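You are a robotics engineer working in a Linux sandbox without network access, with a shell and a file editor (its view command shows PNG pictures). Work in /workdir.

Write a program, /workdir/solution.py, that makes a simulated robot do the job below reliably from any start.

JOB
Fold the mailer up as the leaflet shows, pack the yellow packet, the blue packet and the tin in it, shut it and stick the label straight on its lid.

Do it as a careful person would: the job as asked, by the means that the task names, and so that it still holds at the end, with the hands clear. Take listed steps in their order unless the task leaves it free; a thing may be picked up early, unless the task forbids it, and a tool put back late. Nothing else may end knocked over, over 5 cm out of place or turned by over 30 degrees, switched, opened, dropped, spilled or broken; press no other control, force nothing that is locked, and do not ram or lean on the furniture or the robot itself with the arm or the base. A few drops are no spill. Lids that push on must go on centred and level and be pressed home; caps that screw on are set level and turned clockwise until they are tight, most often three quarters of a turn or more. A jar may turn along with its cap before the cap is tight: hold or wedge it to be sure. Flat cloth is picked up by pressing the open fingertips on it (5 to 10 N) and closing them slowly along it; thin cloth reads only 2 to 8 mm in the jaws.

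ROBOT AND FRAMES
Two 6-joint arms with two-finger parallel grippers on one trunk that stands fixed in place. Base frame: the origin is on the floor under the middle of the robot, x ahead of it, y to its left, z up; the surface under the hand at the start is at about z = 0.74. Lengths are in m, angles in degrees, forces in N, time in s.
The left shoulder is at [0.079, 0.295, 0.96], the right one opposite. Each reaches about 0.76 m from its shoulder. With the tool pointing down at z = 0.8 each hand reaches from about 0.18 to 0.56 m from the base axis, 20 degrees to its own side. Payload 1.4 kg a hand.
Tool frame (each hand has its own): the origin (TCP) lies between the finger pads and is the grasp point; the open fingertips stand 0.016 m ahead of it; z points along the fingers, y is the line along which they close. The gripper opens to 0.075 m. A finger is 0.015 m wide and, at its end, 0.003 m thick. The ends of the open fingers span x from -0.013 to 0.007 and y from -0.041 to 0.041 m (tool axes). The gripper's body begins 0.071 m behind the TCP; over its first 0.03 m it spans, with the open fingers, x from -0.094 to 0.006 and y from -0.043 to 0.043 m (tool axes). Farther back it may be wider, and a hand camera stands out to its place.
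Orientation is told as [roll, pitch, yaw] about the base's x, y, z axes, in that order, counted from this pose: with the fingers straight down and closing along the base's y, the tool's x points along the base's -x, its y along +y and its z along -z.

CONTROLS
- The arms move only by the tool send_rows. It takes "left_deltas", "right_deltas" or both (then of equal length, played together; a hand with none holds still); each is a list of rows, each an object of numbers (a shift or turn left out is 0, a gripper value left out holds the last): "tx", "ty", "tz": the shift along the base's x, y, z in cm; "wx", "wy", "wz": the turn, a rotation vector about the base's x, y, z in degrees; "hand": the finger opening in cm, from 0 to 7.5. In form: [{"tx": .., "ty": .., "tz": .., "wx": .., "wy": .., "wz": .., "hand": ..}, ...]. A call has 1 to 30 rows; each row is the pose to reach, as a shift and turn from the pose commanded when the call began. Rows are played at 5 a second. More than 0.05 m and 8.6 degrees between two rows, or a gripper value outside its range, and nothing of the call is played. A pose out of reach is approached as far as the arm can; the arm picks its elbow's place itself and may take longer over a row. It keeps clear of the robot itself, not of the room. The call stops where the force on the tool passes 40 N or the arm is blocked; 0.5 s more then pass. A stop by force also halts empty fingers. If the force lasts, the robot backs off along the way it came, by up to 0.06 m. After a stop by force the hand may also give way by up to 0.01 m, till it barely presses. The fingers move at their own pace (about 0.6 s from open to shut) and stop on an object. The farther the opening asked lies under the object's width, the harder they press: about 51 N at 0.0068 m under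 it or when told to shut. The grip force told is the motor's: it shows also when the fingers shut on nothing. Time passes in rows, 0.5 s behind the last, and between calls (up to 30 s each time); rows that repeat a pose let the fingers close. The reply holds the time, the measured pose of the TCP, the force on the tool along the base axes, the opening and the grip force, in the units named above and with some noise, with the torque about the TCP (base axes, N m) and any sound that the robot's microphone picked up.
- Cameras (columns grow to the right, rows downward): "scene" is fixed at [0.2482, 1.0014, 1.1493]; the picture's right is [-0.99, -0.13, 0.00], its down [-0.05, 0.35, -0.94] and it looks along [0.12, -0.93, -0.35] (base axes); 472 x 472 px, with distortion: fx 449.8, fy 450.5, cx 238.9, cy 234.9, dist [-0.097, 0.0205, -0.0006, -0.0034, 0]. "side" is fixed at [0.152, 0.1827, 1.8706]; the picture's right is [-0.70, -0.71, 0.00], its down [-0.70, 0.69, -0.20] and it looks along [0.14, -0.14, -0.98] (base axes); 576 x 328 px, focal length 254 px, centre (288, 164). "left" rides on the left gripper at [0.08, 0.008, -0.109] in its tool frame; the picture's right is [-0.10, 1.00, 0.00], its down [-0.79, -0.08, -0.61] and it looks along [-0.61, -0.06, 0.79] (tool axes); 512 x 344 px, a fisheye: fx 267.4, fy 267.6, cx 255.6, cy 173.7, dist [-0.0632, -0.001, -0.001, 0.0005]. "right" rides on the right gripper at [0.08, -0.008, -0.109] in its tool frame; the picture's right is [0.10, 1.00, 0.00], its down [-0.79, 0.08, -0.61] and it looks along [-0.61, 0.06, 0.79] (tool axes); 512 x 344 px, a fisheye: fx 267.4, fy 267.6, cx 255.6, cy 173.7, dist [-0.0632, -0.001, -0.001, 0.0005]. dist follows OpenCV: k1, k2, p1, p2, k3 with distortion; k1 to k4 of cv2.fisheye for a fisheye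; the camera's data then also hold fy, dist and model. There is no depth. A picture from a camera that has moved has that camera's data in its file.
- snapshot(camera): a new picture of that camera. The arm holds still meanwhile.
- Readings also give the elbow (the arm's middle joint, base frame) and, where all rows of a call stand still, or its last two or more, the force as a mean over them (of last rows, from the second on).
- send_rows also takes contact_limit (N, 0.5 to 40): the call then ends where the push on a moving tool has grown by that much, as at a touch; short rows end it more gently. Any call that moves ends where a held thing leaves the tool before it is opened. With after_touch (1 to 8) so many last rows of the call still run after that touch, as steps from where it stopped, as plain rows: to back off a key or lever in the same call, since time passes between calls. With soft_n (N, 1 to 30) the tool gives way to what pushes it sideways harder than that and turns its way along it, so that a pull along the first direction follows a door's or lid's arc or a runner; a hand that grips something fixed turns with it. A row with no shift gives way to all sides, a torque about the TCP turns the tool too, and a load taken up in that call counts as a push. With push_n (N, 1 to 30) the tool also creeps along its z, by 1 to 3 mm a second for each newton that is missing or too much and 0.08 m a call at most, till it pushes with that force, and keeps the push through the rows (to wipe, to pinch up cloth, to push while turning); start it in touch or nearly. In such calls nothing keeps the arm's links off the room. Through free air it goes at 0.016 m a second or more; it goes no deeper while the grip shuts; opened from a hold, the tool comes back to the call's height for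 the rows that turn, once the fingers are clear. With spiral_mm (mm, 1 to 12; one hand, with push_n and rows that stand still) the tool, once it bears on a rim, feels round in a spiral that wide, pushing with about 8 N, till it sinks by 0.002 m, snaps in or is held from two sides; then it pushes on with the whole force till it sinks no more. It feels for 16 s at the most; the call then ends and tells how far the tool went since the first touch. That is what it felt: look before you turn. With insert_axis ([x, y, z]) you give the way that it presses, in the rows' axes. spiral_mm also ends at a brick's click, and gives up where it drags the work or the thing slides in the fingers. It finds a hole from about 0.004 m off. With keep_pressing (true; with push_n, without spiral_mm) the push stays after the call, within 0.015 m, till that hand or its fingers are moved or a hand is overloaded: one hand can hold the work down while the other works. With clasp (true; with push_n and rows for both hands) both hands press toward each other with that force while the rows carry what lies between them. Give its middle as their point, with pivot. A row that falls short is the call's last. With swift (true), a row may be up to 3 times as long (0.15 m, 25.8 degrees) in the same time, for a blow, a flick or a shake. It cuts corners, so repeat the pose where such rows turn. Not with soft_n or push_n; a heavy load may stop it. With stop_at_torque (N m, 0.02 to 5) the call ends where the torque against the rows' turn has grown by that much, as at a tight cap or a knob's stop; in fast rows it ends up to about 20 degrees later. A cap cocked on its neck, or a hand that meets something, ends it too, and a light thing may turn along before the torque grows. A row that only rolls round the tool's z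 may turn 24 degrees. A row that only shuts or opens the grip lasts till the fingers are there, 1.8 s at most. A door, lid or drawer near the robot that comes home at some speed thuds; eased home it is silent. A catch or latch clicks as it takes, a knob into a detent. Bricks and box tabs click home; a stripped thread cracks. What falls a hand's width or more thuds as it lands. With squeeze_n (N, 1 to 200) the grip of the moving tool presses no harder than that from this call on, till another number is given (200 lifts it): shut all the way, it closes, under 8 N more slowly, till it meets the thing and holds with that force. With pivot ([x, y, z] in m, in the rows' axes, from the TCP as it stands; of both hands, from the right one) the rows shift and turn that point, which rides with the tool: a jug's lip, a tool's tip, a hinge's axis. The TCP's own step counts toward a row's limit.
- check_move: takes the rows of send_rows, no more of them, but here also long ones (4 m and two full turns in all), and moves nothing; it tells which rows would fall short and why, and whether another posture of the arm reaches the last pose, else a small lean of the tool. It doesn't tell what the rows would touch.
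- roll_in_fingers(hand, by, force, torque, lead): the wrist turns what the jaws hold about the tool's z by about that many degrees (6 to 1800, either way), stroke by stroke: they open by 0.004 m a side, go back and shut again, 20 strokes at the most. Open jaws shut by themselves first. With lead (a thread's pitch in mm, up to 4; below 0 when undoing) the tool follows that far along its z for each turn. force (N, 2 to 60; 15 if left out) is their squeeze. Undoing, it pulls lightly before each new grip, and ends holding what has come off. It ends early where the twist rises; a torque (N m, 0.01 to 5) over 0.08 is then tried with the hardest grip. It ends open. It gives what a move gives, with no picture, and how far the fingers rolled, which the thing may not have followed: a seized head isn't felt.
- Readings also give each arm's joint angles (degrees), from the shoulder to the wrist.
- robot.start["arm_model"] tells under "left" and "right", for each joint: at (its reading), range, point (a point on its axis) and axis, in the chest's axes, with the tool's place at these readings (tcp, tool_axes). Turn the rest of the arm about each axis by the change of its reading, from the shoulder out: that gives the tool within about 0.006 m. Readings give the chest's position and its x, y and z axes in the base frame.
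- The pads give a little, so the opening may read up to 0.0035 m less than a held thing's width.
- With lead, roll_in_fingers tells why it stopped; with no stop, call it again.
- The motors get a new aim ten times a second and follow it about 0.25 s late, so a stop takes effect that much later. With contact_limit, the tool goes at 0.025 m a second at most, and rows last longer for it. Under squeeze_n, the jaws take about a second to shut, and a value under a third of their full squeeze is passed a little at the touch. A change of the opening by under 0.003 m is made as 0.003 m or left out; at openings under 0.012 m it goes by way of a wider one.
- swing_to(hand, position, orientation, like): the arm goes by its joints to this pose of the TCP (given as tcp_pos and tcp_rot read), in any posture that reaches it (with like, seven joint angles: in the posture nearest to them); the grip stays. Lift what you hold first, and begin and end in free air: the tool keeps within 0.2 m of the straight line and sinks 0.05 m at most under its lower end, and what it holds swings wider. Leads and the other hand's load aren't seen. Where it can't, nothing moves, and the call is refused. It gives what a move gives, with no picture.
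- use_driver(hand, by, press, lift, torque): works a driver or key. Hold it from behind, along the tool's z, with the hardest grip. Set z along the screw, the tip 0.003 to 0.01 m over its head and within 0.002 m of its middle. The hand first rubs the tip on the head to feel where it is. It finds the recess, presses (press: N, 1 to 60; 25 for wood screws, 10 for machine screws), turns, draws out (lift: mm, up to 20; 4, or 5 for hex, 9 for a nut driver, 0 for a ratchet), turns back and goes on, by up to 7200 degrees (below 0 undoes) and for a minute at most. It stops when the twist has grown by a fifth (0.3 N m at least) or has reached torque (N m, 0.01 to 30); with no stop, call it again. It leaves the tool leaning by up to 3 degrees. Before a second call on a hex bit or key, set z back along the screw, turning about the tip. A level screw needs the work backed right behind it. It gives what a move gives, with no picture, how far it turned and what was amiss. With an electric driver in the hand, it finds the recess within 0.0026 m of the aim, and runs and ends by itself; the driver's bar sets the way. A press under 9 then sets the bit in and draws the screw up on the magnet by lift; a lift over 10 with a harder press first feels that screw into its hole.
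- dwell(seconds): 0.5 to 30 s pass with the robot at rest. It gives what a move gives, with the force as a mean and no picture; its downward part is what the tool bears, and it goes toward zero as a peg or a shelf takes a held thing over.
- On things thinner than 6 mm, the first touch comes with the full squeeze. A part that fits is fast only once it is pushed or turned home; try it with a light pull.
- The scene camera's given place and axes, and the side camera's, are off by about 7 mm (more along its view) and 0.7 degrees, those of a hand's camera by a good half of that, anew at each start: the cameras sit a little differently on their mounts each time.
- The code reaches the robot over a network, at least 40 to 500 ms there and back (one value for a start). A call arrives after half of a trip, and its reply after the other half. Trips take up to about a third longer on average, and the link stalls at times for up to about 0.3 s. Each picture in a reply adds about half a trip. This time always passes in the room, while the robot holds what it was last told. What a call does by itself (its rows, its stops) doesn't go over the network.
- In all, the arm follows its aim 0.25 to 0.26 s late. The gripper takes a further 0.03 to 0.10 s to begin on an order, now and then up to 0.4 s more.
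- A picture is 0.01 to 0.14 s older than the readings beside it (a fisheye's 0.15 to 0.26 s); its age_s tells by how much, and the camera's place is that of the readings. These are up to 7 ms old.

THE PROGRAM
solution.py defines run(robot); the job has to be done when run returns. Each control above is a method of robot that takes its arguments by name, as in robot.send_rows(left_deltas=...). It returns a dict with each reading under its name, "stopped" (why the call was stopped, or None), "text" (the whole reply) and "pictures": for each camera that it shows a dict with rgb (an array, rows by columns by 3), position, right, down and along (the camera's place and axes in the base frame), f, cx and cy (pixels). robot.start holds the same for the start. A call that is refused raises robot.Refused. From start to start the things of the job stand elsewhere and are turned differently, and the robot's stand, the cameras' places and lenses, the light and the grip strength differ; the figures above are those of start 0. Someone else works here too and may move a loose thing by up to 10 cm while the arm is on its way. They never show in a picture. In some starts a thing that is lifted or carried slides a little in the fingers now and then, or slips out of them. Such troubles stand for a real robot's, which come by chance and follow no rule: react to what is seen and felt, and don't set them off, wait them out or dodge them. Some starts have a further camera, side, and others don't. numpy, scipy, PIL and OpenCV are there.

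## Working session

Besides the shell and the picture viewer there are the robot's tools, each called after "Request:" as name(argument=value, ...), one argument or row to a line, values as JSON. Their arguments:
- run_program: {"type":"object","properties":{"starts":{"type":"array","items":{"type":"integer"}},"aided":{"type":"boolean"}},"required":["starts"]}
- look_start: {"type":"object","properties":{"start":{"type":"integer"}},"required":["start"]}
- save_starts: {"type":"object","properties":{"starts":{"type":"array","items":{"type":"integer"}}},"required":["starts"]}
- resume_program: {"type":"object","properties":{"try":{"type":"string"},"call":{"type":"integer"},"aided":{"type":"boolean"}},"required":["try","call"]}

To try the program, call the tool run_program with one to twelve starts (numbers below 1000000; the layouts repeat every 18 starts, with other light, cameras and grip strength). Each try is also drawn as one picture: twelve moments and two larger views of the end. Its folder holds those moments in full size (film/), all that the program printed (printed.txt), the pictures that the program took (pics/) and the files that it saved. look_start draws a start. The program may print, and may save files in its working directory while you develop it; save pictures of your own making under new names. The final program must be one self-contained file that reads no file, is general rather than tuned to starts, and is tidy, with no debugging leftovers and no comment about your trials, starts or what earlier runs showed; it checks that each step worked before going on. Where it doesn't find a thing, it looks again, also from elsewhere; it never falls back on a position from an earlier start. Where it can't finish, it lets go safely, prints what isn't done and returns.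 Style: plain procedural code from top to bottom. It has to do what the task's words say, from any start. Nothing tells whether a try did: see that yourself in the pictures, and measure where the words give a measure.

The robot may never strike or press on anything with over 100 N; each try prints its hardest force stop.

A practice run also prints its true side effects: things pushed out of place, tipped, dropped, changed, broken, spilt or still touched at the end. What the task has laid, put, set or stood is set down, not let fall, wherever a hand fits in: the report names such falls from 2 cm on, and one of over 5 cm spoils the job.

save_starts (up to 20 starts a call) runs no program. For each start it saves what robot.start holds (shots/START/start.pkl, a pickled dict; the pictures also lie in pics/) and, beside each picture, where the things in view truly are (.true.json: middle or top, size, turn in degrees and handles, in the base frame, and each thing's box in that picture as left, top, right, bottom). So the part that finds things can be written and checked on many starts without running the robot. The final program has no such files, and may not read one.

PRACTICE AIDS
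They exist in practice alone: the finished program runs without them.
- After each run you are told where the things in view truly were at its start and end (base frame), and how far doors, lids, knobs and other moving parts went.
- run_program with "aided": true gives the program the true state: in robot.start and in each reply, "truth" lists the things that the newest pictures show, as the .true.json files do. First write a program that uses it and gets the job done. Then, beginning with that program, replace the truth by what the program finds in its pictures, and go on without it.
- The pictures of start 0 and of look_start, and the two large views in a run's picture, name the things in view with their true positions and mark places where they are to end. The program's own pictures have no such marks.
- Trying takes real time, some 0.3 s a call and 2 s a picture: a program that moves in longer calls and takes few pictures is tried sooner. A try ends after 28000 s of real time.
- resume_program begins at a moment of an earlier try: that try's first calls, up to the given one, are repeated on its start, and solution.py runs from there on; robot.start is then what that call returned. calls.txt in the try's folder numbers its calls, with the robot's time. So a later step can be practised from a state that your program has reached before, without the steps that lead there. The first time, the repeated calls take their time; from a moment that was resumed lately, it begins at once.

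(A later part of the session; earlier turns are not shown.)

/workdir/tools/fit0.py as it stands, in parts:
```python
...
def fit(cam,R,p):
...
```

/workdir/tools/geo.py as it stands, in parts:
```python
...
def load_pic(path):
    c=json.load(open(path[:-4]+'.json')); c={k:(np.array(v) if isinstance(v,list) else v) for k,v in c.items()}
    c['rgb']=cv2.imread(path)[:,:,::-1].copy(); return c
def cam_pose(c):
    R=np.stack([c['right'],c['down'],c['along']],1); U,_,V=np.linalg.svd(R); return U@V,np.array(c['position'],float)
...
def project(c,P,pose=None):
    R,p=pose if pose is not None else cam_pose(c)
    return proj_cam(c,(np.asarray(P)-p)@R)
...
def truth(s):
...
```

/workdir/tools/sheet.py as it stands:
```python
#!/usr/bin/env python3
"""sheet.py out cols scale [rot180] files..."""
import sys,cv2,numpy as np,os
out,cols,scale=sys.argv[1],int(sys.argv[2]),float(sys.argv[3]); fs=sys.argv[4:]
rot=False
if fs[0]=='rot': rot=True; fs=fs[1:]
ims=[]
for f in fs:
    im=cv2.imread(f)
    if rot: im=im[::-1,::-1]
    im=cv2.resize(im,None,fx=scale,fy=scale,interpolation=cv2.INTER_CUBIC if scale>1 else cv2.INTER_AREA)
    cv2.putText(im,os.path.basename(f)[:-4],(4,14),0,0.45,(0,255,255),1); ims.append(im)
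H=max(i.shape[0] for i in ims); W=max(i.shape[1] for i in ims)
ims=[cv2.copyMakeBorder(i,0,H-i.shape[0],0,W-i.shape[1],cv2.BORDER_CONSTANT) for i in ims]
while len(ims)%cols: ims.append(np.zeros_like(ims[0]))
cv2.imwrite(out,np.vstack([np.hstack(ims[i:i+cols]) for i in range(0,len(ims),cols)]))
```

View /workdir/tmp/a.png

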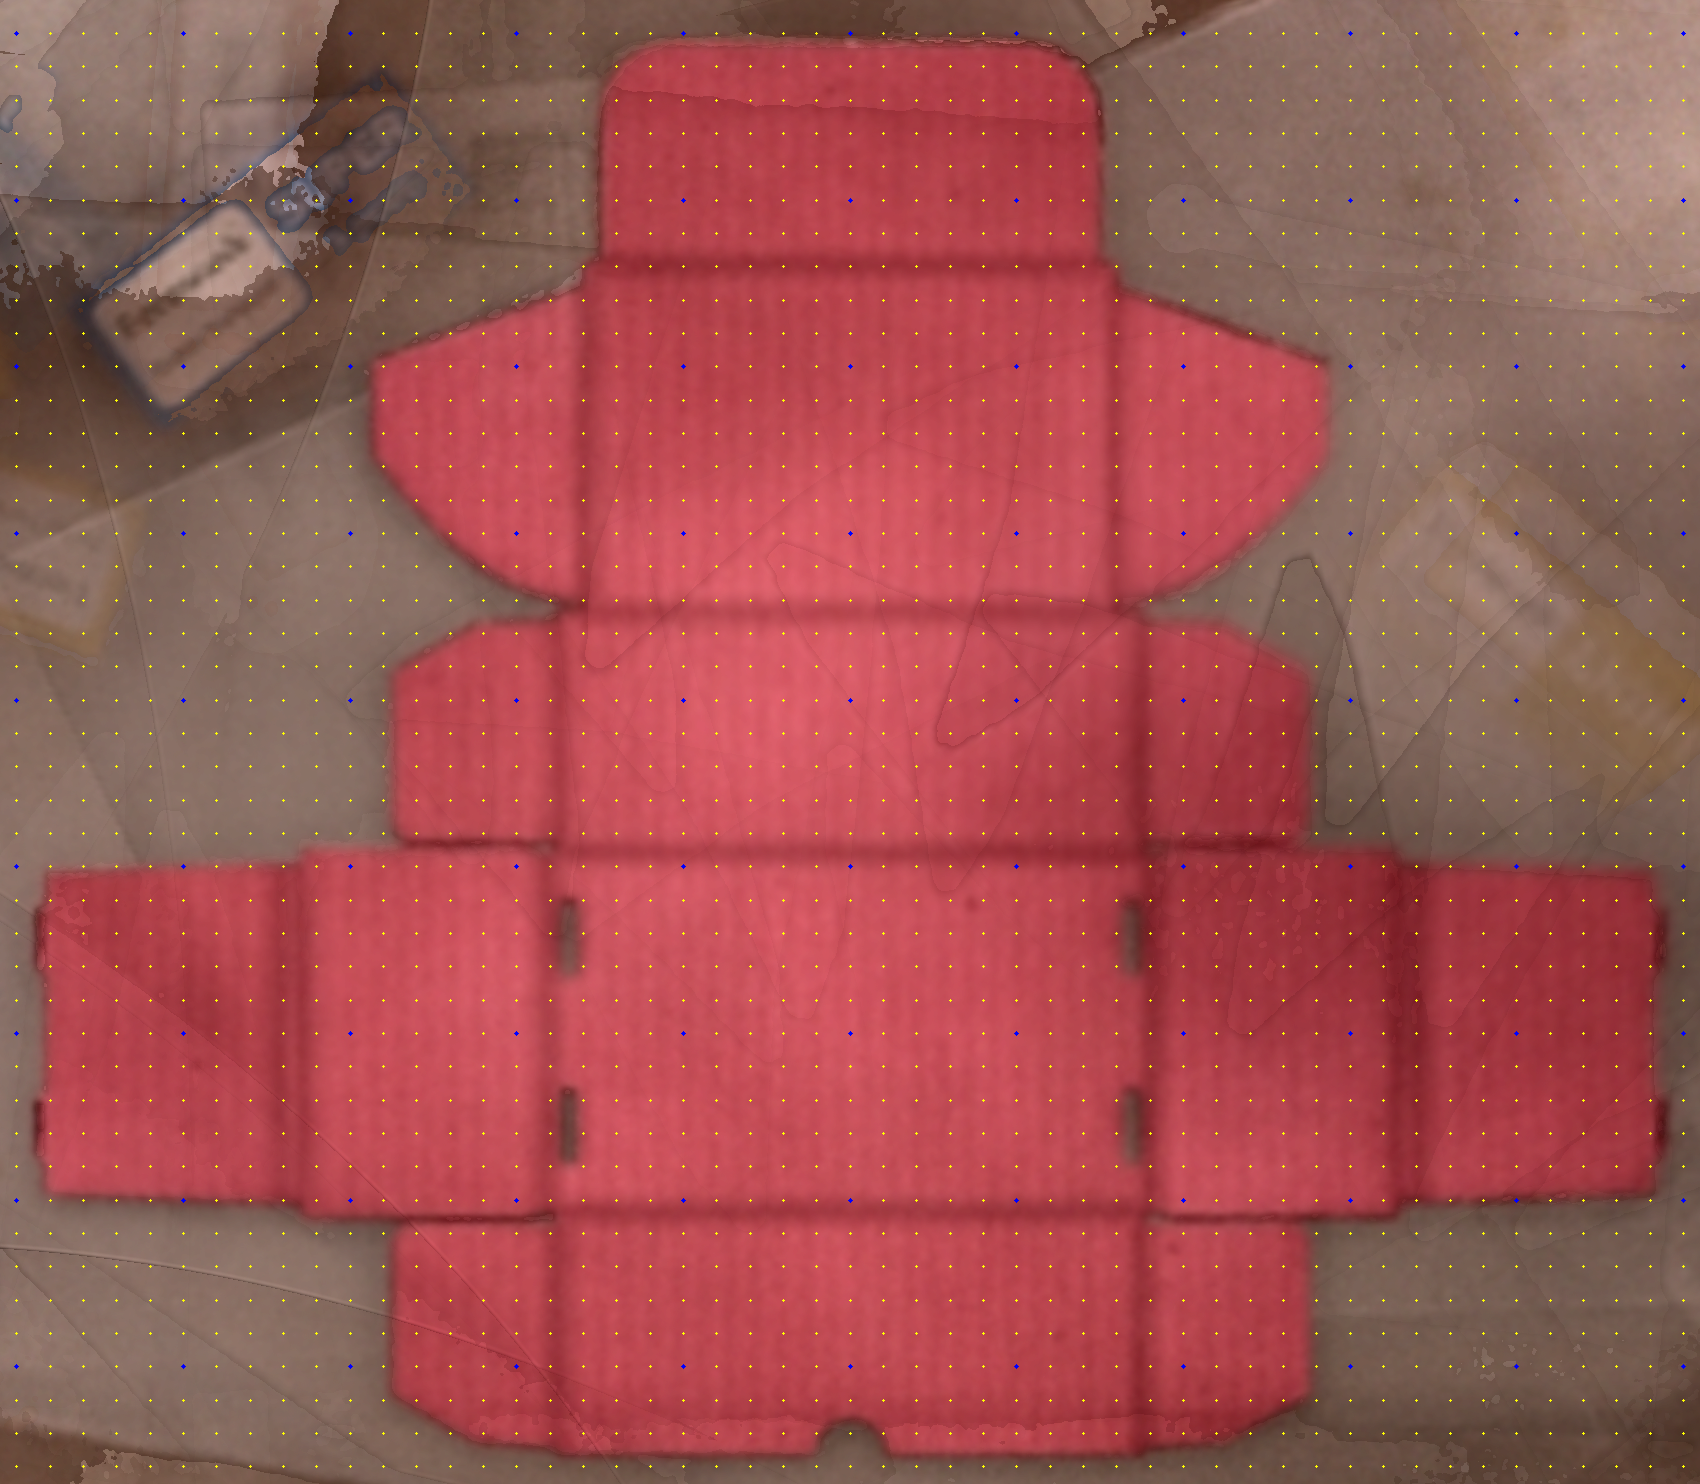

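```bash
cd /workdir
cat > lib0.py <<'E'
import numpy as np, cv2, pickle
from scipy.spatial.transform import Rotation as Rot
from scipy.optimize import least_squares
from scipy.ndimage import map_coordinates
np.set_printoptions(precision=4,suppress=True,linewidth=200)
R0=np.diag([-1.,1,-1])
HANDS=('left','right')
def rpy(r): return Rot.from_euler('xyz',r,degrees=True).as_matrix()@R0
def rv(v): return Rot.from_rotvec(v).as_matrix()
def Rz(d): return rv([0,0,np.radians(d)])
def logR(R): return Rot.from_matrix(R).as_rotvec()
def TT(R,p):
    T=np.eye(4); T[:3,:3]=R; T[:3,3]=p; return T
def tool(z,x):
    z=np.array(z,float); z/=np.linalg.norm(z); x=np.array(x,float); x-=z*(x@z); x/=np.linalg.norm(x); return np.stack([x,np.cross(z,x),z],1)
S={'cmd':{},'log':[]}
J=[0,1,3,4,5,6]
def init(robot):
    S['robot']=robot; s=robot.start; S['last']=s; S['arm']=s['arm_model']
    for h in HANDS: S['cmd'][h]=read(h)
def read(h):
    o=S['last']; return TT(rpy(o[h+'_tcp_rot']),o[h+'_tcp_pos'])
def joints(h): return np.array(S['last'][h+'_joint angles'])[J]
def fk(h,q):
    m=S['arm'][h]; T=np.eye(4)
    for k,j in enumerate(J):
        a=np.array(m['axis'][j]); R=rv(a/np.linalg.norm(a)*np.radians(q[k]-m['at'][j])); p=np.array(m['point'][j]); T=T@TT(R,p-R@p)
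    U,_,V=np.linalg.svd(np.array(m['tool_axes']).T)
    T=T@TT(U@V,m['tcp']); T[2,3]+=0.96; return T
def between(A,B,s): return TT(rv(logR(B[:3,:3]@A[:3,:3].T)*s)@A[:3,:3],A[:3,3]+(B[:3,3]-A[:3,3])*s)
def play(paths,grip={},speed=0.03,turn=7,hold=2,**kw):
    """paths: hand -> list of poses (equal length)."""
    n=len(next(iter(paths.values()))); seq={h:[] for h in paths}; prev={h:S['cmd'][h] for h in paths}
    for i in range(n):
        k=1
        for h in paths:
            A,B=prev[h],paths[h][i]
            k=max(k,int(np.ceil(np.linalg.norm(B[:3,3]-A[:3,3])/speed)),int(np.ceil(np.degrees(np.linalg.norm(logR(B[:3,:3]@A[:3,:3].T)))/turn)))
        for h in paths:
            seq[h]+=[between(prev[h],paths[h][i],(j+1)/k) for j in range(k)]; prev[h]=paths[h][i]
    for h in paths: seq[h]+=[seq[h][-1]]*hold
    N=len(seq[h])
    for a in range(0,N,30):
        args={}
        for h in paths:
            C=S['cmd'][h]; rows=[]
            for T in seq[h][a:a+30]:
                row=dict(zip(['tx','ty','tz','wx','wy','wz'],map(float,[*((T[:3,3]-C[:3,3])*100),*np.degrees(logR(T[:3,:3]@C[:3,:3].T))])))
                if h in grip: row['hand']=grip[h]*100
                rows.append(row)
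            args[h+'_deltas']=rows
        o=S['robot'].send_rows(**args,**kw); S['last']=o
        for h in paths: S['cmd'][h]=seq[h][a:a+30][-1]
        S['log'].append({'cmd':dict(S['cmd']),**{k:v for k,v in o.items() if k not in('text','pictures')}})
        if o['stopped']:
            print('STOPPED',o['stopped'])
            for h in paths: S['cmd'][h]=read(h)
            break
    return o
def go(h,T,grip=None,**kw): return play({h:T if isinstance(T,list) else [T]},{} if grip is None else {h:grip},**kw)
def snap(c):
    o=S['robot'].snapshot(camera=c); S['truth']=o.get('truth')
    S['log'].append({'snap':c,'cam':{k:v for k,v in o['pictures'][c].items() if k!='rgb'},'truth':o.get('truth')})
    return o['pictures'][c]
def angles(t=None):
    t=t or S['last'].get('truth') or []
    m=[x for x in t if x['name']=='mailer']
    return ' '.join(f"{''.join(w[0] for w in x['name'].split()[1:]) if x['name']!='mailer lid' else 'lid'}={x['now']:.0f}" for x in t if 'now' in x)+(f" | {m[0]['centre']} {m[0]['yaw']} tilt {m[0]['tilt']}" if m else '')
def show(h,tag=''):
    o=S['last']; T=read(h); C=S['cmd'][h]
    print(tag,h[0],'t=%.0f'%o['clock'],'p',T[:3,3],'err',np.round((T[:3,3]-C[:3,3])*1000,1),np.round(np.degrees(logR(T[:3,:3]@C[:3,:3].T)),1),'F',o.get(h+'_mean force',o[h+'_ft_force']),'w',o[h+'_grip_width'],angles())
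def save(): pickle.dump((S['log'],S['arm']),open('log.pkl','wb'))
E
cat > exp.py <<'E'
def run(robot):
    init(robot)
    go('left',TT(rpy([0,0,0]),[0.42,0.2,0.95]))
    go('right',TT(rpy([0,0,0]),[0.42,-0.2,0.95]))
    # left camera looks at right gripper
    go('left',TT(tool([0,-1,-0.9],[0,0.6,-1]),[0.44,0.07,0.90]),0.075) if False else None
    go('left',TT(tool([0.0,-1,-1.0],[0,1,-1]),[0.42,0.09,0.93]),0.075); show('left')
    for yaw,g in [(0,0.075),(0,0.0),(90,0.0),(90,0.075),(45,0.075),(-45,0.075),(-45,0.0)]:
        go('right',TT(rpy([0,0,yaw]),[0.42,-0.03,0.85]),g,hold=4); show('right'); snap('left'); snap('scene')
    go('right',TT(tool([0,1,-0.5],[0,0,-1]),[0.42,0.04,0.88]),0.03,hold=4); show('right'); snap('left');snap('scene')
    go('right',TT(tool([0,1,-0.5],[-1,0,0]),[0.42,0.04,0.88]),0.03,hold=4); show('right'); snap('left');snap('scene')
    for h in HANDS: print(fk(h,joints(h))-read(h))
    save()
E
cat lib0.py exp.py > solution.py
```

```text
(no output)
```

Request:
run_program(
  starts=[3],
  aided=true,
)

```text
start 3: the program ran to its end; ended at 38 s after 30 calls; force stops 0; side effects: none; picture: runs/003_start3/film.png
truly, at the start (base frame, m): mailer middle [0.441, -0.024, 0.741], turned -92.0 degrees; packet middle [0.436, 0.342, 0.748], turned -122.0 degrees; mailer inside top [0.445, -0.025, 0.743], turned -92.0 degrees; packet middle [0.651, 0.35, 0.748], turned 132.0 degrees; tin middle [0.702, 0.217, 0.748], turned -32.0 degrees; label middle [0.467, -0.389, 0.815], turned -78.0 degrees; mailer right front ear middle [0.347, -0.132, 0.741], turned to -0.0 degrees (shut 90.0, open 0.0); mailer front wall middle [0.351, -0.021, 0.741], turned to -0.0 degrees (shut 90.0, open 0.0); mailer right outer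 wall middle [0.436, -0.152, 0.741], turned to -0.0 degrees (shut 90.0, open 0.0); mailer right wall top middle [0.434, -0.192, 0.741], turned to 0.0 degrees (shut 90.0, open 0.0); mailer right inner wall middle [0.433, -0.231, 0.741], turned to 0.0 degrees (shut 90.0, open 0.0); mailer left front ear middle [0.356, 0.09, 0.741], turned to -0.0 degrees (shut 90.0, open 0.0); mailer right back ear middle [0.525, -0.139, 0.741], turned to 0.0 degrees (shut 90.0, open 0.0); mailer back wall middle [0.531, -0.028, 0.741], turned to -0.0 degrees (shut 90.0, open 0.0); mailer left outer wall middle [0.446, 0.103, 0.741], turned to -0.0 degrees (shut 90.0, open 0.0); mailer left wall top middle [0.447, 0.143, 0.741], turned to 0.0 degrees (shut 90.0, open 0.0)
truly, at the end (base frame, m): mailer middle [0.441, -0.024, 0.741], turned -92.0 degrees; packet middle [0.436, 0.342, 0.748], turned -122.0 degrees; mailer inside top [0.445, -0.025, 0.743], turned -92.0 degrees; packet middle [0.651, 0.35, 0.748], turned 132.0 degrees; tin middle [0.702, 0.217, 0.748], turned -32.0 degrees; label middle [0.467, -0.389, 0.815], turned -78.0 degrees; mailer left outer wall middle [0.446, 0.103, 0.741], turned to -0.0 degrees (shut 90.0, open 0.0); mailer left front ear middle [0.356, 0.09, 0.741], turned to -0.0 degrees (shut 90.0, open 0.0); mailer front wall middle [0.351, -0.021, 0.741], turned to -0.0 degrees (shut 90.0, open 0.0); mailer left wall top middle [0.447, 0.143, 0.741], turned to 0.0 degrees (shut 90.0, open 0.0); mailer left back ear middle [0.534, 0.084, 0.741], turned to 0.0 degrees (shut 90.0, open 0.0); mailer back wall middle [0.531, -0.028, 0.741], turned to -0.0 degrees (shut 90.0, open 0.0); mailer left inner wall middle [0.449, 0.182, 0.741], turned to 0.0 degrees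 (shut 90.0, open 0.0); mailer right front ear middle [0.347, -0.132, 0.741], turned to -0.0 degrees (shut 90.0, open 0.0); mailer right outer wall middle [0.436, -0.152, 0.741], turned to -0.0 degrees (shut 90.0, open 0.0); mailer left lid wing middle [0.623, 0.075, 0.741], turned to 0.0 degrees (shut 90.0, open 0.0)
truly, parts that move: mailer right front ear turns from 90 (shut) to 0 (open) degrees: -0 at the start, -0 to -0 on the way, -0 at the end; mailer front wall turns from 90 (shut) to 0 (open) degrees: -0 at the start, -0 to -0 on the way, -0 at the end; mailer right outer wall turns from 90 (shut) to 0 (open) degrees: -0 at the start, -0 to -0 on the way, -0 at the end; mailer right wall top turns from 90 (shut) to 0 (open) degrees: 0 at the start, 0 to 0 on the way, 0 at the end; mailer right inner wall turns from 90 (shut) to 0 (open) degrees: 0 at the start, 0 to 0 on the way, 0 at the end; mailer left front ear turns from 90 (shut) to 0 (open) degrees: -0 at the start, -0 to -0 on the way, -0 at the end; mailer right back ear turns from 90 (shut) to 0 (open) degrees: 0 at the start, 0 to 0 on the way, 0 at the end; mailer back wall turns from 90 (shut) to 0 (open) degrees: -0 at the start, -0 to -0 on the way, -0 at the end
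 l t=9 p [0.4201 0.091  0.9322] err [0.1 1.  2.2] [ 0.1 -0.4  0.5] F [-1.78, 0.11, -0.08] w 0.0751 low=-0 lwt=0 lfe=-0 liw=0 lbe=0 rwt=0 riw=0 row=-0 fw=-0 rfe=-0 | [0.441, -0.024, 0.741] -92.0 tilt 0
 r t=12 p [ 0.4196 -0.0309  0.8512] err [-0.4 -0.9  1.2] [ 0.4 -0.1  0.1] F [-2.87, -1.81, -0.43] w 0.0751 fw=-0 bw=-0 row=-0 rfe=-0 low=-0 lfe=-0 lwt=0 rbe=0 rwt=0 lbe=0 | [0.441, -0.024, 0.741] -92.0 tilt 0
 r t=14 p [ 0.42   -0.0308  0.85  ] err [ 0.  -0.8  0. ] [ 0.3 -0.1  0. ] F [-1.1, -0.56, 0.03] w 0.0 fw=-0 bw=-0 row=-0 rfe=-0 low=-0 lfe=-0 lwt=0 rbe=0 rwt=0 lbe=0 | [0.441, -0.024, 0.741] -92.0 tilt 0
 r t=16 p [ 0.4224 -0.0334  0.8513] err [ 2.4 -3.4  1.3] [  0.2   0.  -47.1] F [-0.4, -0.5, -0.1] w 0.0 fw=-0 bw=-0 row=-0 rfe=-0 low=-0 lfe=-0 rbe=0 lwt=0 rwt=0 lbe=0 | [0.441, -0.024, 0.741] -92.0 tilt 0
 r t=19 p [ 0.422  -0.0338  0.8505] err [ 2.  -3.8  0.5] [ -0.   0. -47.] F [0.68, 0.1, 0.32] w 0.0747 fw=-0 bw=-0 row=-0 rfe=-0 low=-0 lfe=-0 rbe=0 lwt=0 rwt=0 lbe=0 | [0.441, -0.024, 0.741] -92.0 tilt 0
 r t=22 p [ 0.4188 -0.0302  0.8469] err [-1.2 -0.2 -3.1] [ -0.2   0.2 -45.9] F [2.22, 1.53, 0.32] w 0.0747 fw=-0 bw=-0 row=-0 rfe=-0 low=-0 lfe=-0 lwt=0 rbe=0 lbe=0 rwt=0 | [0.441, -0.024, 0.741] -92.0 tilt 0
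 r t=25 p [ 0.4205 -0.0332  0.8475] err [ 0.5 -3.2 -2.5] [ -0.4   0.3 -40.8] F [3.0, 1.7, -0.3] w 0.0747 fw=-0 bw=-0 row=-0 rfe=-0 low=-0 lfe=-0 rbe=0 lwt=0 rwt=0 lbe=0 | [0.441, -0.024, 0.741] -92.0 tilt 0
 r t=28 p [ 0.4203 -0.0331  0.8475] err [ 0.3 -3.1 -2.5] [ -0.1   0.3 -41.3] F [1.42, 0.65, -0.28] w 0.0 fw=-0 bw=-0 row=-0 rfe=-0 low=-0 lfe=-0 lwt=0 rbe=0 rwt=0 lbe=0 | [0.441, -0.024, 0.741] -92.0 tilt 0
 r t=34 p [0.4201 0.0388 0.8822] err [ 0.1 -1.2  2.2] [  0.1  36.6 -18.4] F [-1.85, -0.76, 0.05] w 0.03 low=-0 lfe=-0 fw=-0 lwt=0 lbe=0 bw=-0 liw=0 rfe=-0 row=-0 llw=0 | [0.441, -0.024, 0.741] -92.0 tilt 0
 r t=38 p [0.4207 0.0392 0.8809] err [ 0.7 -0.8  0.9] [ -0.   36.5 -18.3] F [0.33, 0.1, -0.23] w 0.03 low=-0 lfe=-0 fw=-0 lwt=0 lbe=0 bw=-0 liw=0 rfe=-0 row=-0 llw=0 | [0.441, -0.024, 0.741] -92.0 tilt 0
[[-0.0002 -0.      0.0006  0.0004]
 [-0.0001  0.0006 -0.0001  0.0003]
 [-0.0001  0.0002  0.0001 -0.0003]
 [ 0.      0.      0.      0.    ]]
[[ 0.0001  0.0001 -0.0001 -0.0001]
 [-0.0005 -0.0005  0.0003  0.0002]
 [ 0.0004  0.0001  0.0007  0.0004]
 [ 0.      0.      0.      0.    ]]
```

```bash
cd /workdir; python3 - <<'E'
import pickle
L,_=pickle.load(open('runs/003_start3/log.pkl','rb'))
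base=set(L[0])
for e in L:
    if 'cmd' in e:
        print({k:v for k,v in e.items() if k not in base}, e['right_joint angles'])
E
P=runs/003_start3/pics; ls $P | grep png | tr '\n' ' '; python3 tools/sheet.py tmp/a.png 3 1.25 rot $(ls $P/*left.png | tail -9)
```

```text
{} [32.2, 17.8, 0.0, 89.4, 72.5, 89.6, 32.2]
{"right joints allow a turn about the tool's z of": [100.0, -130.0]} [13.9, 33.0, 0.0, 68.3, 78.4, 90.0, 14.1]
{} [14.0, 33.1, 0.0, 68.2, 78.5, 90.0, 14.1]
{"right joints allow a turn about the tool's z of": [80.0, -40.0]} [33.6, 53.7, 0.0, 55.8, 70.2, 89.7, 33.5]
{"right joints allow a turn about the tool's z of": [80.0, -40.0]} [33.6, 53.9, 0.0, 55.6, 70.2, 89.8, 33.7]
{'right hand out of reach, approached as far as the arm can': 'row 7 (row 7: the arm would meet the other arm; short by 0.001 m and 5.0 degrees)', "right joints allow a turn about the tool's z of": [130.0, 0.0]} [36.9, 56.9, 0.0, 49.7, 73.2, 89.9, -6.0]
{"right joints allow a turn about the tool's z of": [130.0, 0.0]} [36.9, 56.9, 0.0, 49.9, 73.2, 90.0, -6.1]
{"right joints allow a turn about the tool's z of": [80.0, -40.0]} [33.7, 54.4, 0.0, 55.4, 70.5, 90.0, 34.7]
{'right hand out of reach, approached as far as the arm can': 'row 13 (row 13: joint 6 at its end (1 is at the shoulder); short by 0.002 m and 5.0 degrees)', "right joints allow a turn about the tool's z of": [0.0, -130.0]} [31.5, 39.6, 0.0, 81.7, 59.2, 89.9, 117.2]
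{"right joints allow a turn about the tool's z of": [0.0, -130.0]} [31.5, 39.3, 0.0, 82.1, 58.9, 89.9, 117.8]
{"right joints allow a turn about the tool's z of": [120.0, -120.0]} [27.8, 35.9, 0.0, 99.8, 1.2, 37.7, 0.8]
{"right joints allow a turn about the tool's z of": [30.0, -210.0]} [24.3, 42.2, 0.0, 103.5, -5.2, 35.4, 86.2]
000_left.png 000_right.png 000_scene.png 000_side.png 007_left.png 008_scene.png 010_left.png 011_scene.png 013_left.png 014_scene.png 016_left.png 017_scene.png 019_left.png 020_scene.png 022_left.png 023_scene.png 025_left.png 026_scene.png 029_left.png 030_scene.png 032_left.png 033_scene.png 
```

View /workdir/tmp/a.png

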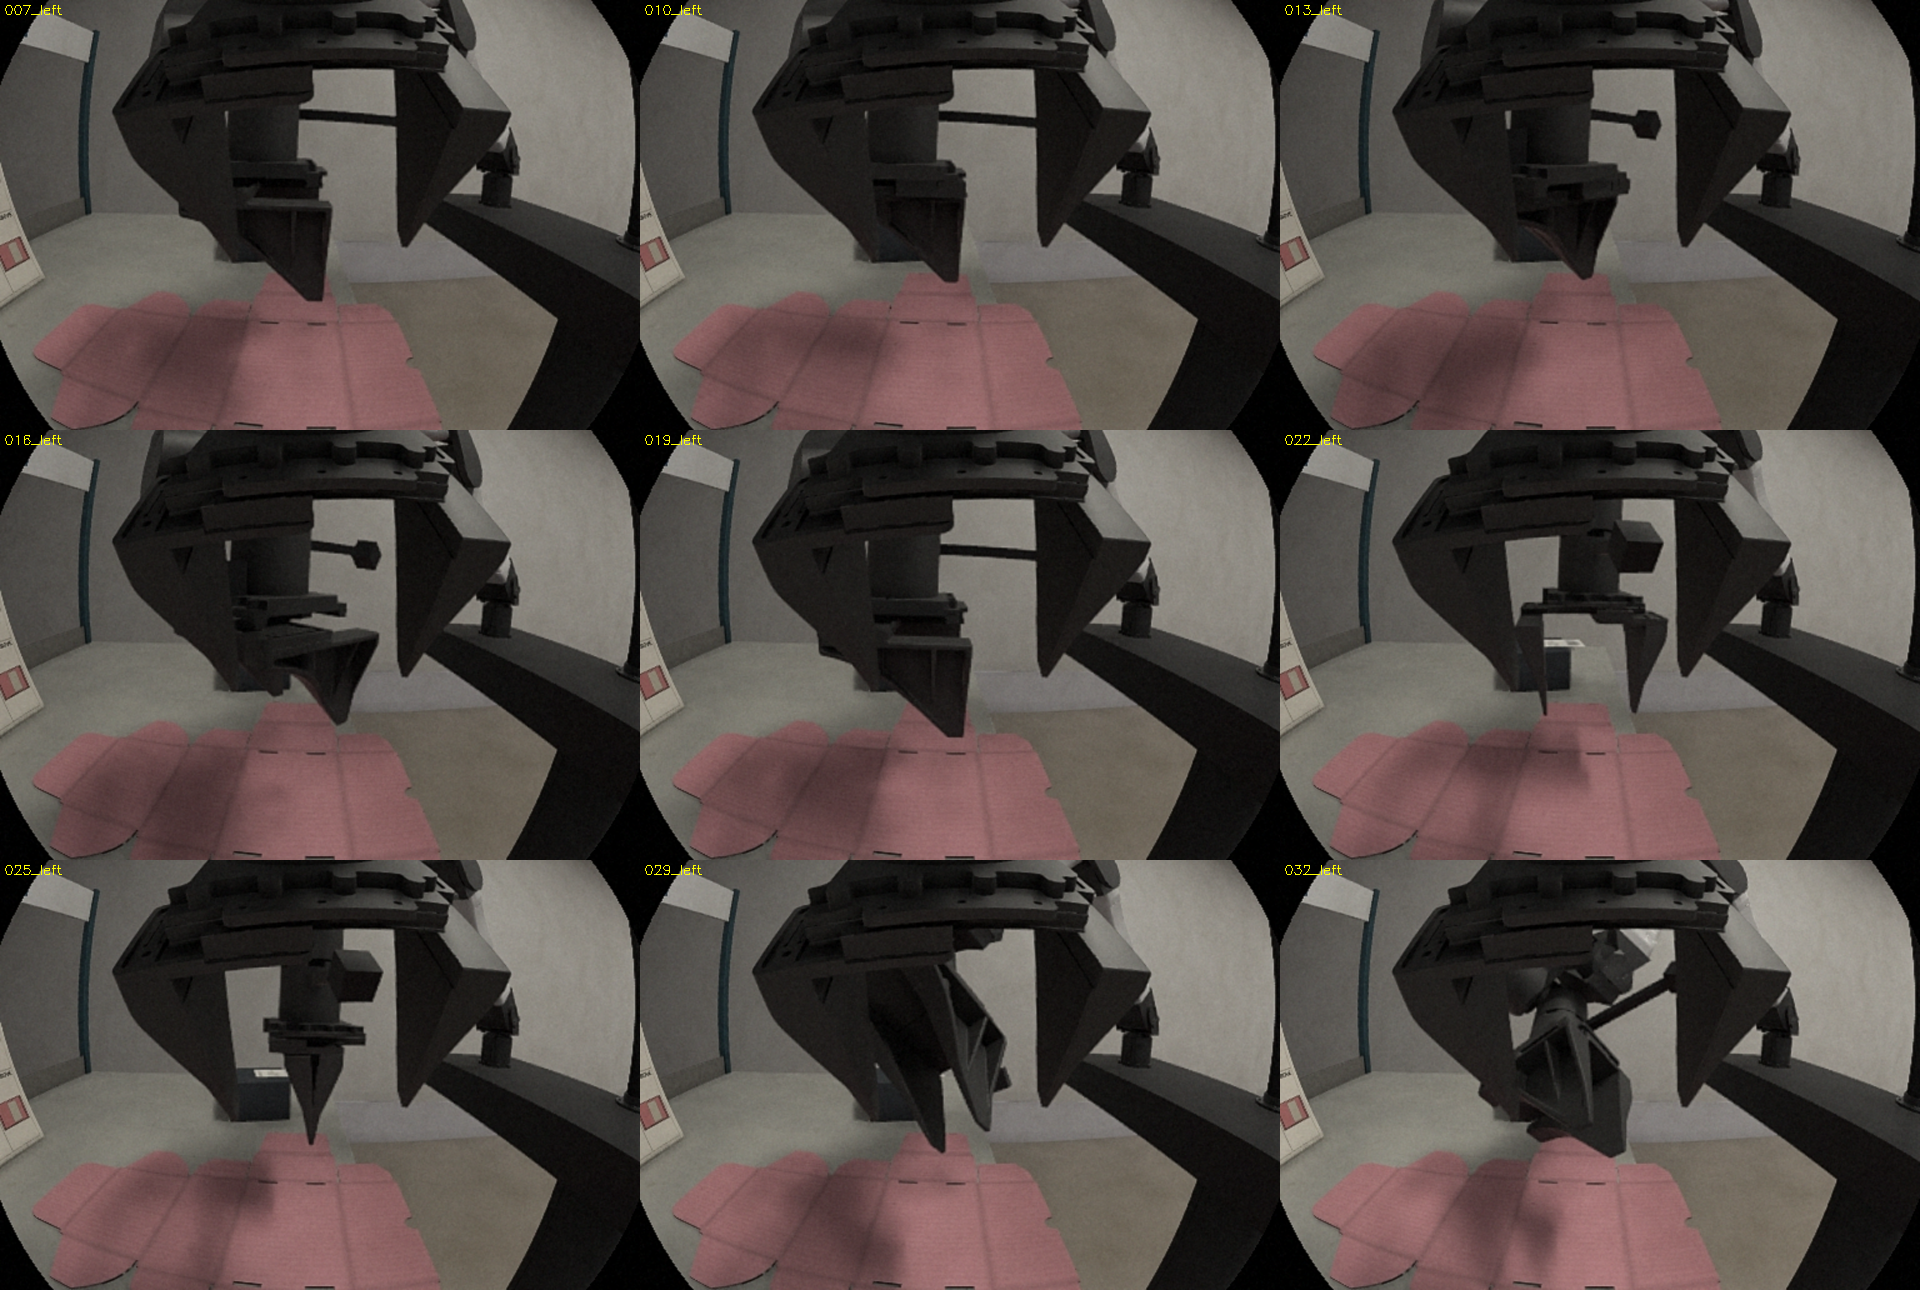

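```bash
cd /workdir; python3 - <<'E'
import sys; sys.path.insert(0,'tools')
from geo import *
import fit0
from lib0 import rpy,TT
L,_=pickle.load(open('runs/003_start3/log.pkl','rb'))
P='runs/003_start3/pics/'
m=truth(3)['mailer']; Rm=Rz(m['yaw']); c=np.array(m['centre']); c[2]=0.742
reads=[];last=None
for e in L:
    if 'cmd' in e: last=e
    elif e['snap']=='left': reads.append(last)
names=['007','010','013','016','019','022','025','029','032']
out=[]
for k,plane,off in [(1,'xz',0.012),(5,'yz',0.007),(6,'yz',0.007)]:
    cam=load_pic(P+names[k]+'_left.png'); R,p=cam_pose(cam)
    R,p,n,e=fit0.fit(cam,Rm.T@R,Rm.T@(p-c)); R=Rm@R; p=Rm@p+c
    T=TT(rpy(reads[k]['right_tcp_rot']),reads[k]['right_tcp_pos'])
    A,Z=np.meshgrid(np.arange(-120,110,0.36),np.arange(-260,40,0.36))
    G=np.stack([A,0*A+off*1000,Z],-1) if plane=='xz' else np.stack([0*A+off*1000,A,Z],-1)
    uv=project(cam,G/1000@T[:3,:3].T+T[:3,3],(R,p)).astype(np.float32)
    im=cv2.remap(cam['rgb'],uv[...,0],uv[...,1],cv2.INTER_CUBIC); im=(255*(im/255.)**0.55).astype(np.uint8)
    for a in range(-120,110,10):
        for z in range(-260,40,10): cv2.circle(im,(int((a+120)/.36),int((z+260)/.36)),2 if a%50==0 and z%50==0 else 1,(255,0,0) if a==0 and z==0 else (0,0,255) if a%50==0 and z%50==0 else (255,255,0),-1)
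    out.append(im)
cv2.imwrite('tmp/a.png',np.hstack(out)[:,:,::-1])
E
P=runs/003_start3/pics; python3 tools/sheet.py tmp/b.png 3 1.3 $P/008_scene.png $P/023_scene.png $P/033_scene.png
```

```text
(no output)
```

View /workdir/tmp/a.png

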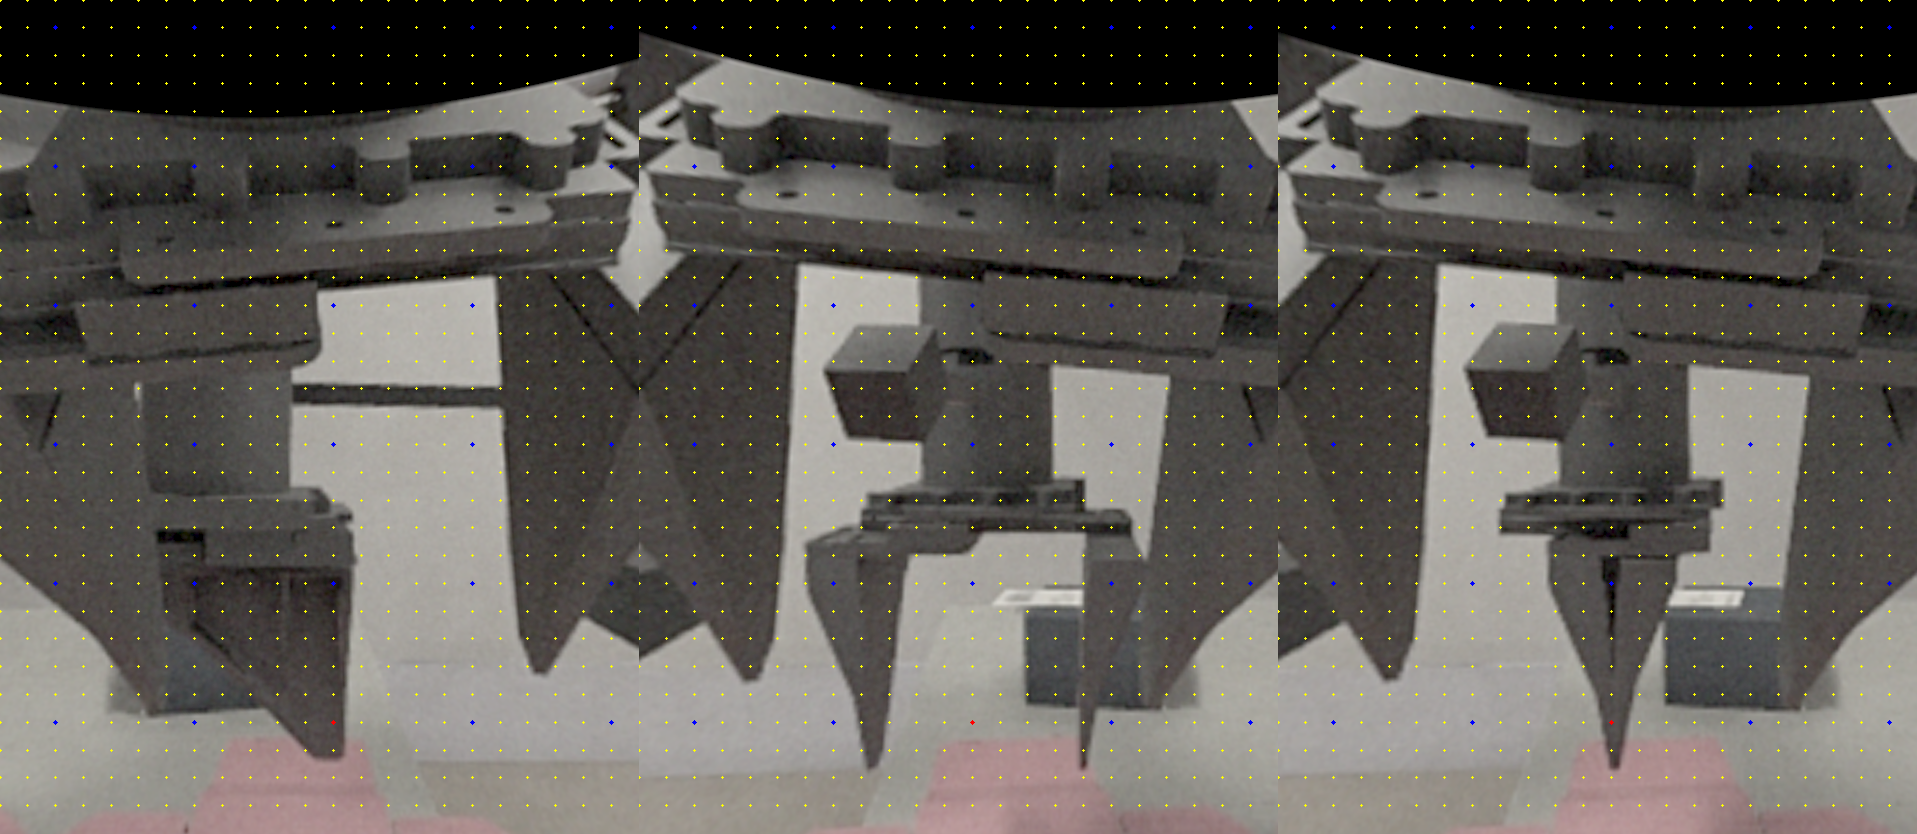

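View /workdir/tmp/b.png

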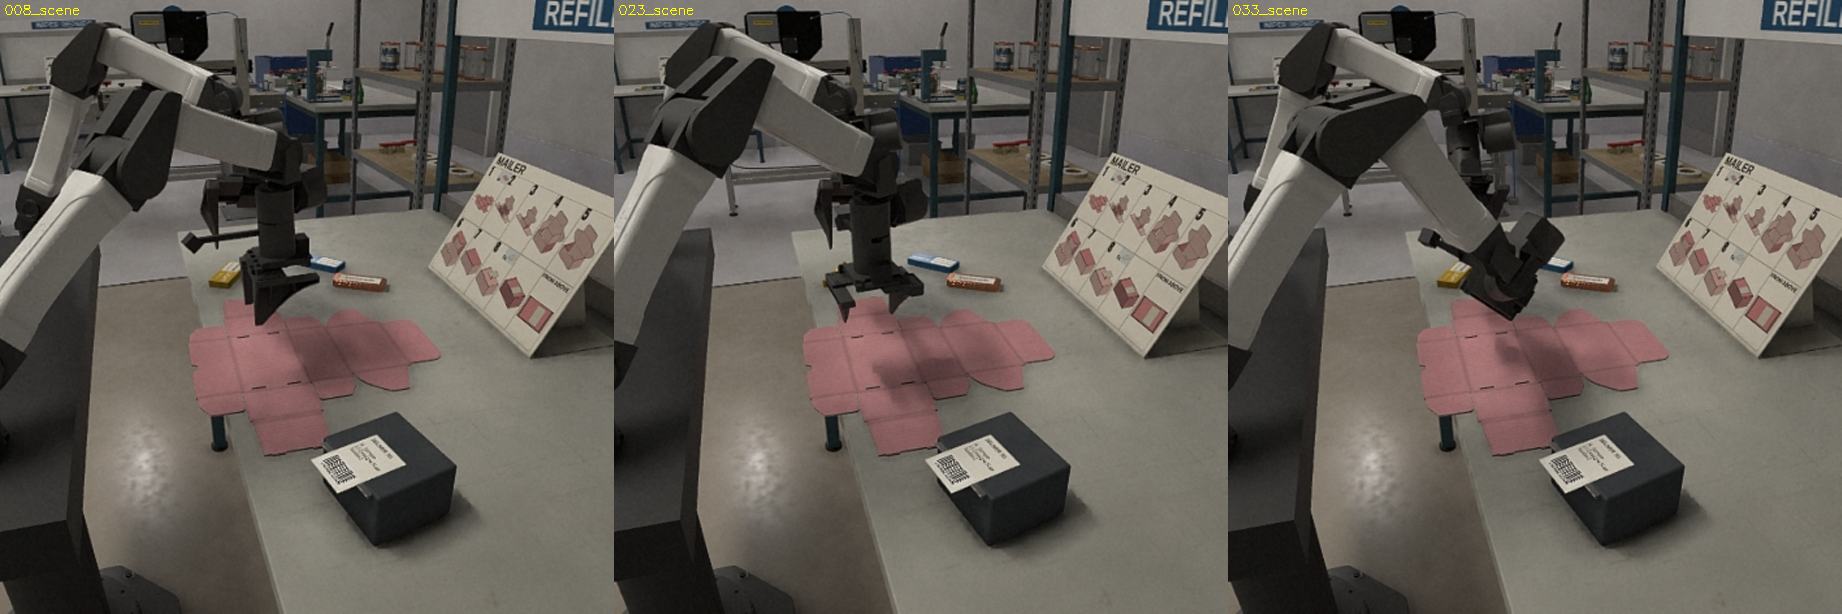

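```bash
cd /workdir
python3 - <<'E'
import pickle,numpy as np,sys
sys.path.insert(0,'tools')
from geo import *
from lib0 import rpy,TT
np.set_printoptions(precision=4,suppress=True,linewidth=200)
rows=[]
for s in range(18):
    st=pickle.load(open(f'shots/{s}/start.pkl','rb'))
    for h,sg in (('left',-1),('right',1)):
        m=st['arm_model'][h]; P=np.array(m['point']); A=np.array(m['axis']); q=m['at']; Rt=np.array(m['tool_axes']).T; tcp=np.array(m['tcp'])
        a=np.radians(q[0]*sg); e=np.array([np.cos(a),np.sin(a),0]); n=np.array([-np.sin(a),np.cos(a),0])
        pl=lambda p:np.array([(p-P[0])@e,p[2]])
        d1=pl(P[3])-pl(P[1]); d2=pl(P[4])-pl(P[3])
        M=np.c_[A[5],-A[6]]; t=np.linalg.lstsq(M,P[6]-P[5],rcond=None)[0]; W=P[5]+A[5]*t[0]
        d3=pl(W)-pl(P[4]); ang=lambda d:np.degrees(np.arctan2(d[0],d[1]))%360
        u=np.sin(np.radians(ang(d3)))*e+np.cos(np.radians(ang(d3)))*np.array([0,0,1])
        c=st['pictures'][h]; R,p=cam_pose(c); T=TT(rpy(st[h+'_tcp_rot']),st[h+'_tcp_pos'])
        rows.append([*P[0][:2]*[1,-sg],*pl(P[1]),np.linalg.norm(d1),(ang(d1)-q[1]+180)%360-180,np.linalg.norm(d2),ang(d2)-q[1]-q[3],np.linalg.norm(d3),ang(d3)-q[1]-q[3]-q[4],(W-P[0])@n,*((tcp-W)@Rt)])
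        if s<5: print(s,h,A[5]@e,A[6][2],(p-T[:3,3])@T[:3,:3],(T[:3,:3].T@R)[:,2],(T[:3,:3].T@R)[:,0],c['f'],c['cx'],c['cy'],c['rgb'].shape)
print(np.mean(rows,0),np.std(rows,0),sep='\n')
E
```

```text
0 left 1.0000217964252573 1.0 [ 0.0802  0.0082 -0.1093] [-0.6098 -0.0588  0.7903] [-0.0972  0.9953 -0.0009] 267.4 255.6 173.7 (344, 512, 3)
0 right -0.9998268849051153 -0.9998 [ 0.0804 -0.0073 -0.1096] [-0.6101  0.0601  0.79  ] [0.0985 0.9951 0.0004] 267.4 255.6 173.7 (344, 512, 3)
1 left 0.9999207979232846 0.9999 [ 0.0805  0.0081 -0.1086] [-0.6097 -0.0607  0.7903] [-0.0976  0.9952  0.0011] 267.4 255.6 173.7 (344, 512, 3)
1 right -0.9999509430061269 -1.0 [ 0.0808 -0.008  -0.1102] [-0.6091  0.0606  0.7908] [ 0.0983  0.9952 -0.0005] 267.4 255.6 173.7 (344, 512, 3)
2 left 0.9999379407249789 0.9998 [ 0.0795  0.0078 -0.1092] [-0.6079 -0.0587  0.7918] [-0.0968  0.9953 -0.0005] 267.4 255.6 173.7 (344, 512, 3)
2 right -0.999969396719045 -0.9998 [ 0.0798 -0.0075 -0.1099] [-0.609   0.06    0.7909] [ 0.0978  0.9952 -0.0002] 267.4 255.6 173.7 (344, 512, 3)
3 left 0.9999993287276794 0.9999 [ 0.0798  0.0076 -0.1093] [-0.6094 -0.0587  0.7907] [-0.0973  0.9953 -0.0011] 267.4 255.6 173.7 (344, 512, 3)
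3 right -1.0000091195720635 -1.0 [ 0.0798 -0.0084 -0.1097] [-0.61    0.0608  0.7901] [ 0.0981  0.9952 -0.0009] 267.4 255.6 173.7 (344, 512, 3)
4 left 1.0000070437319237 0.9999 [ 0.0796  0.008  -0.109 ] [-0.6084 -0.0595  0.7914] [-0.0966  0.9953  0.0006] 267.4 255.6 173.7 (344, 512, 3)
4 right -0.9999447999983174 -0.9999 [ 0.0795 -0.008  -0.1099] [-0.6082  0.0595  0.7916] [ 0.0973  0.9953 -0.0001] 267.4 255.6 173.7 (344, 512, 3)
[  0.06     0.3      0.02     0.       0.264    0.0017   0.2522 -13.7605   0.074   -0.0011  -0.       0.044   -0.       0.1663]
[0.     0.     0.     0.     0.     0.0074 0.     0.0101 0.     0.0302 0.     0.     0.     0.    ]
```

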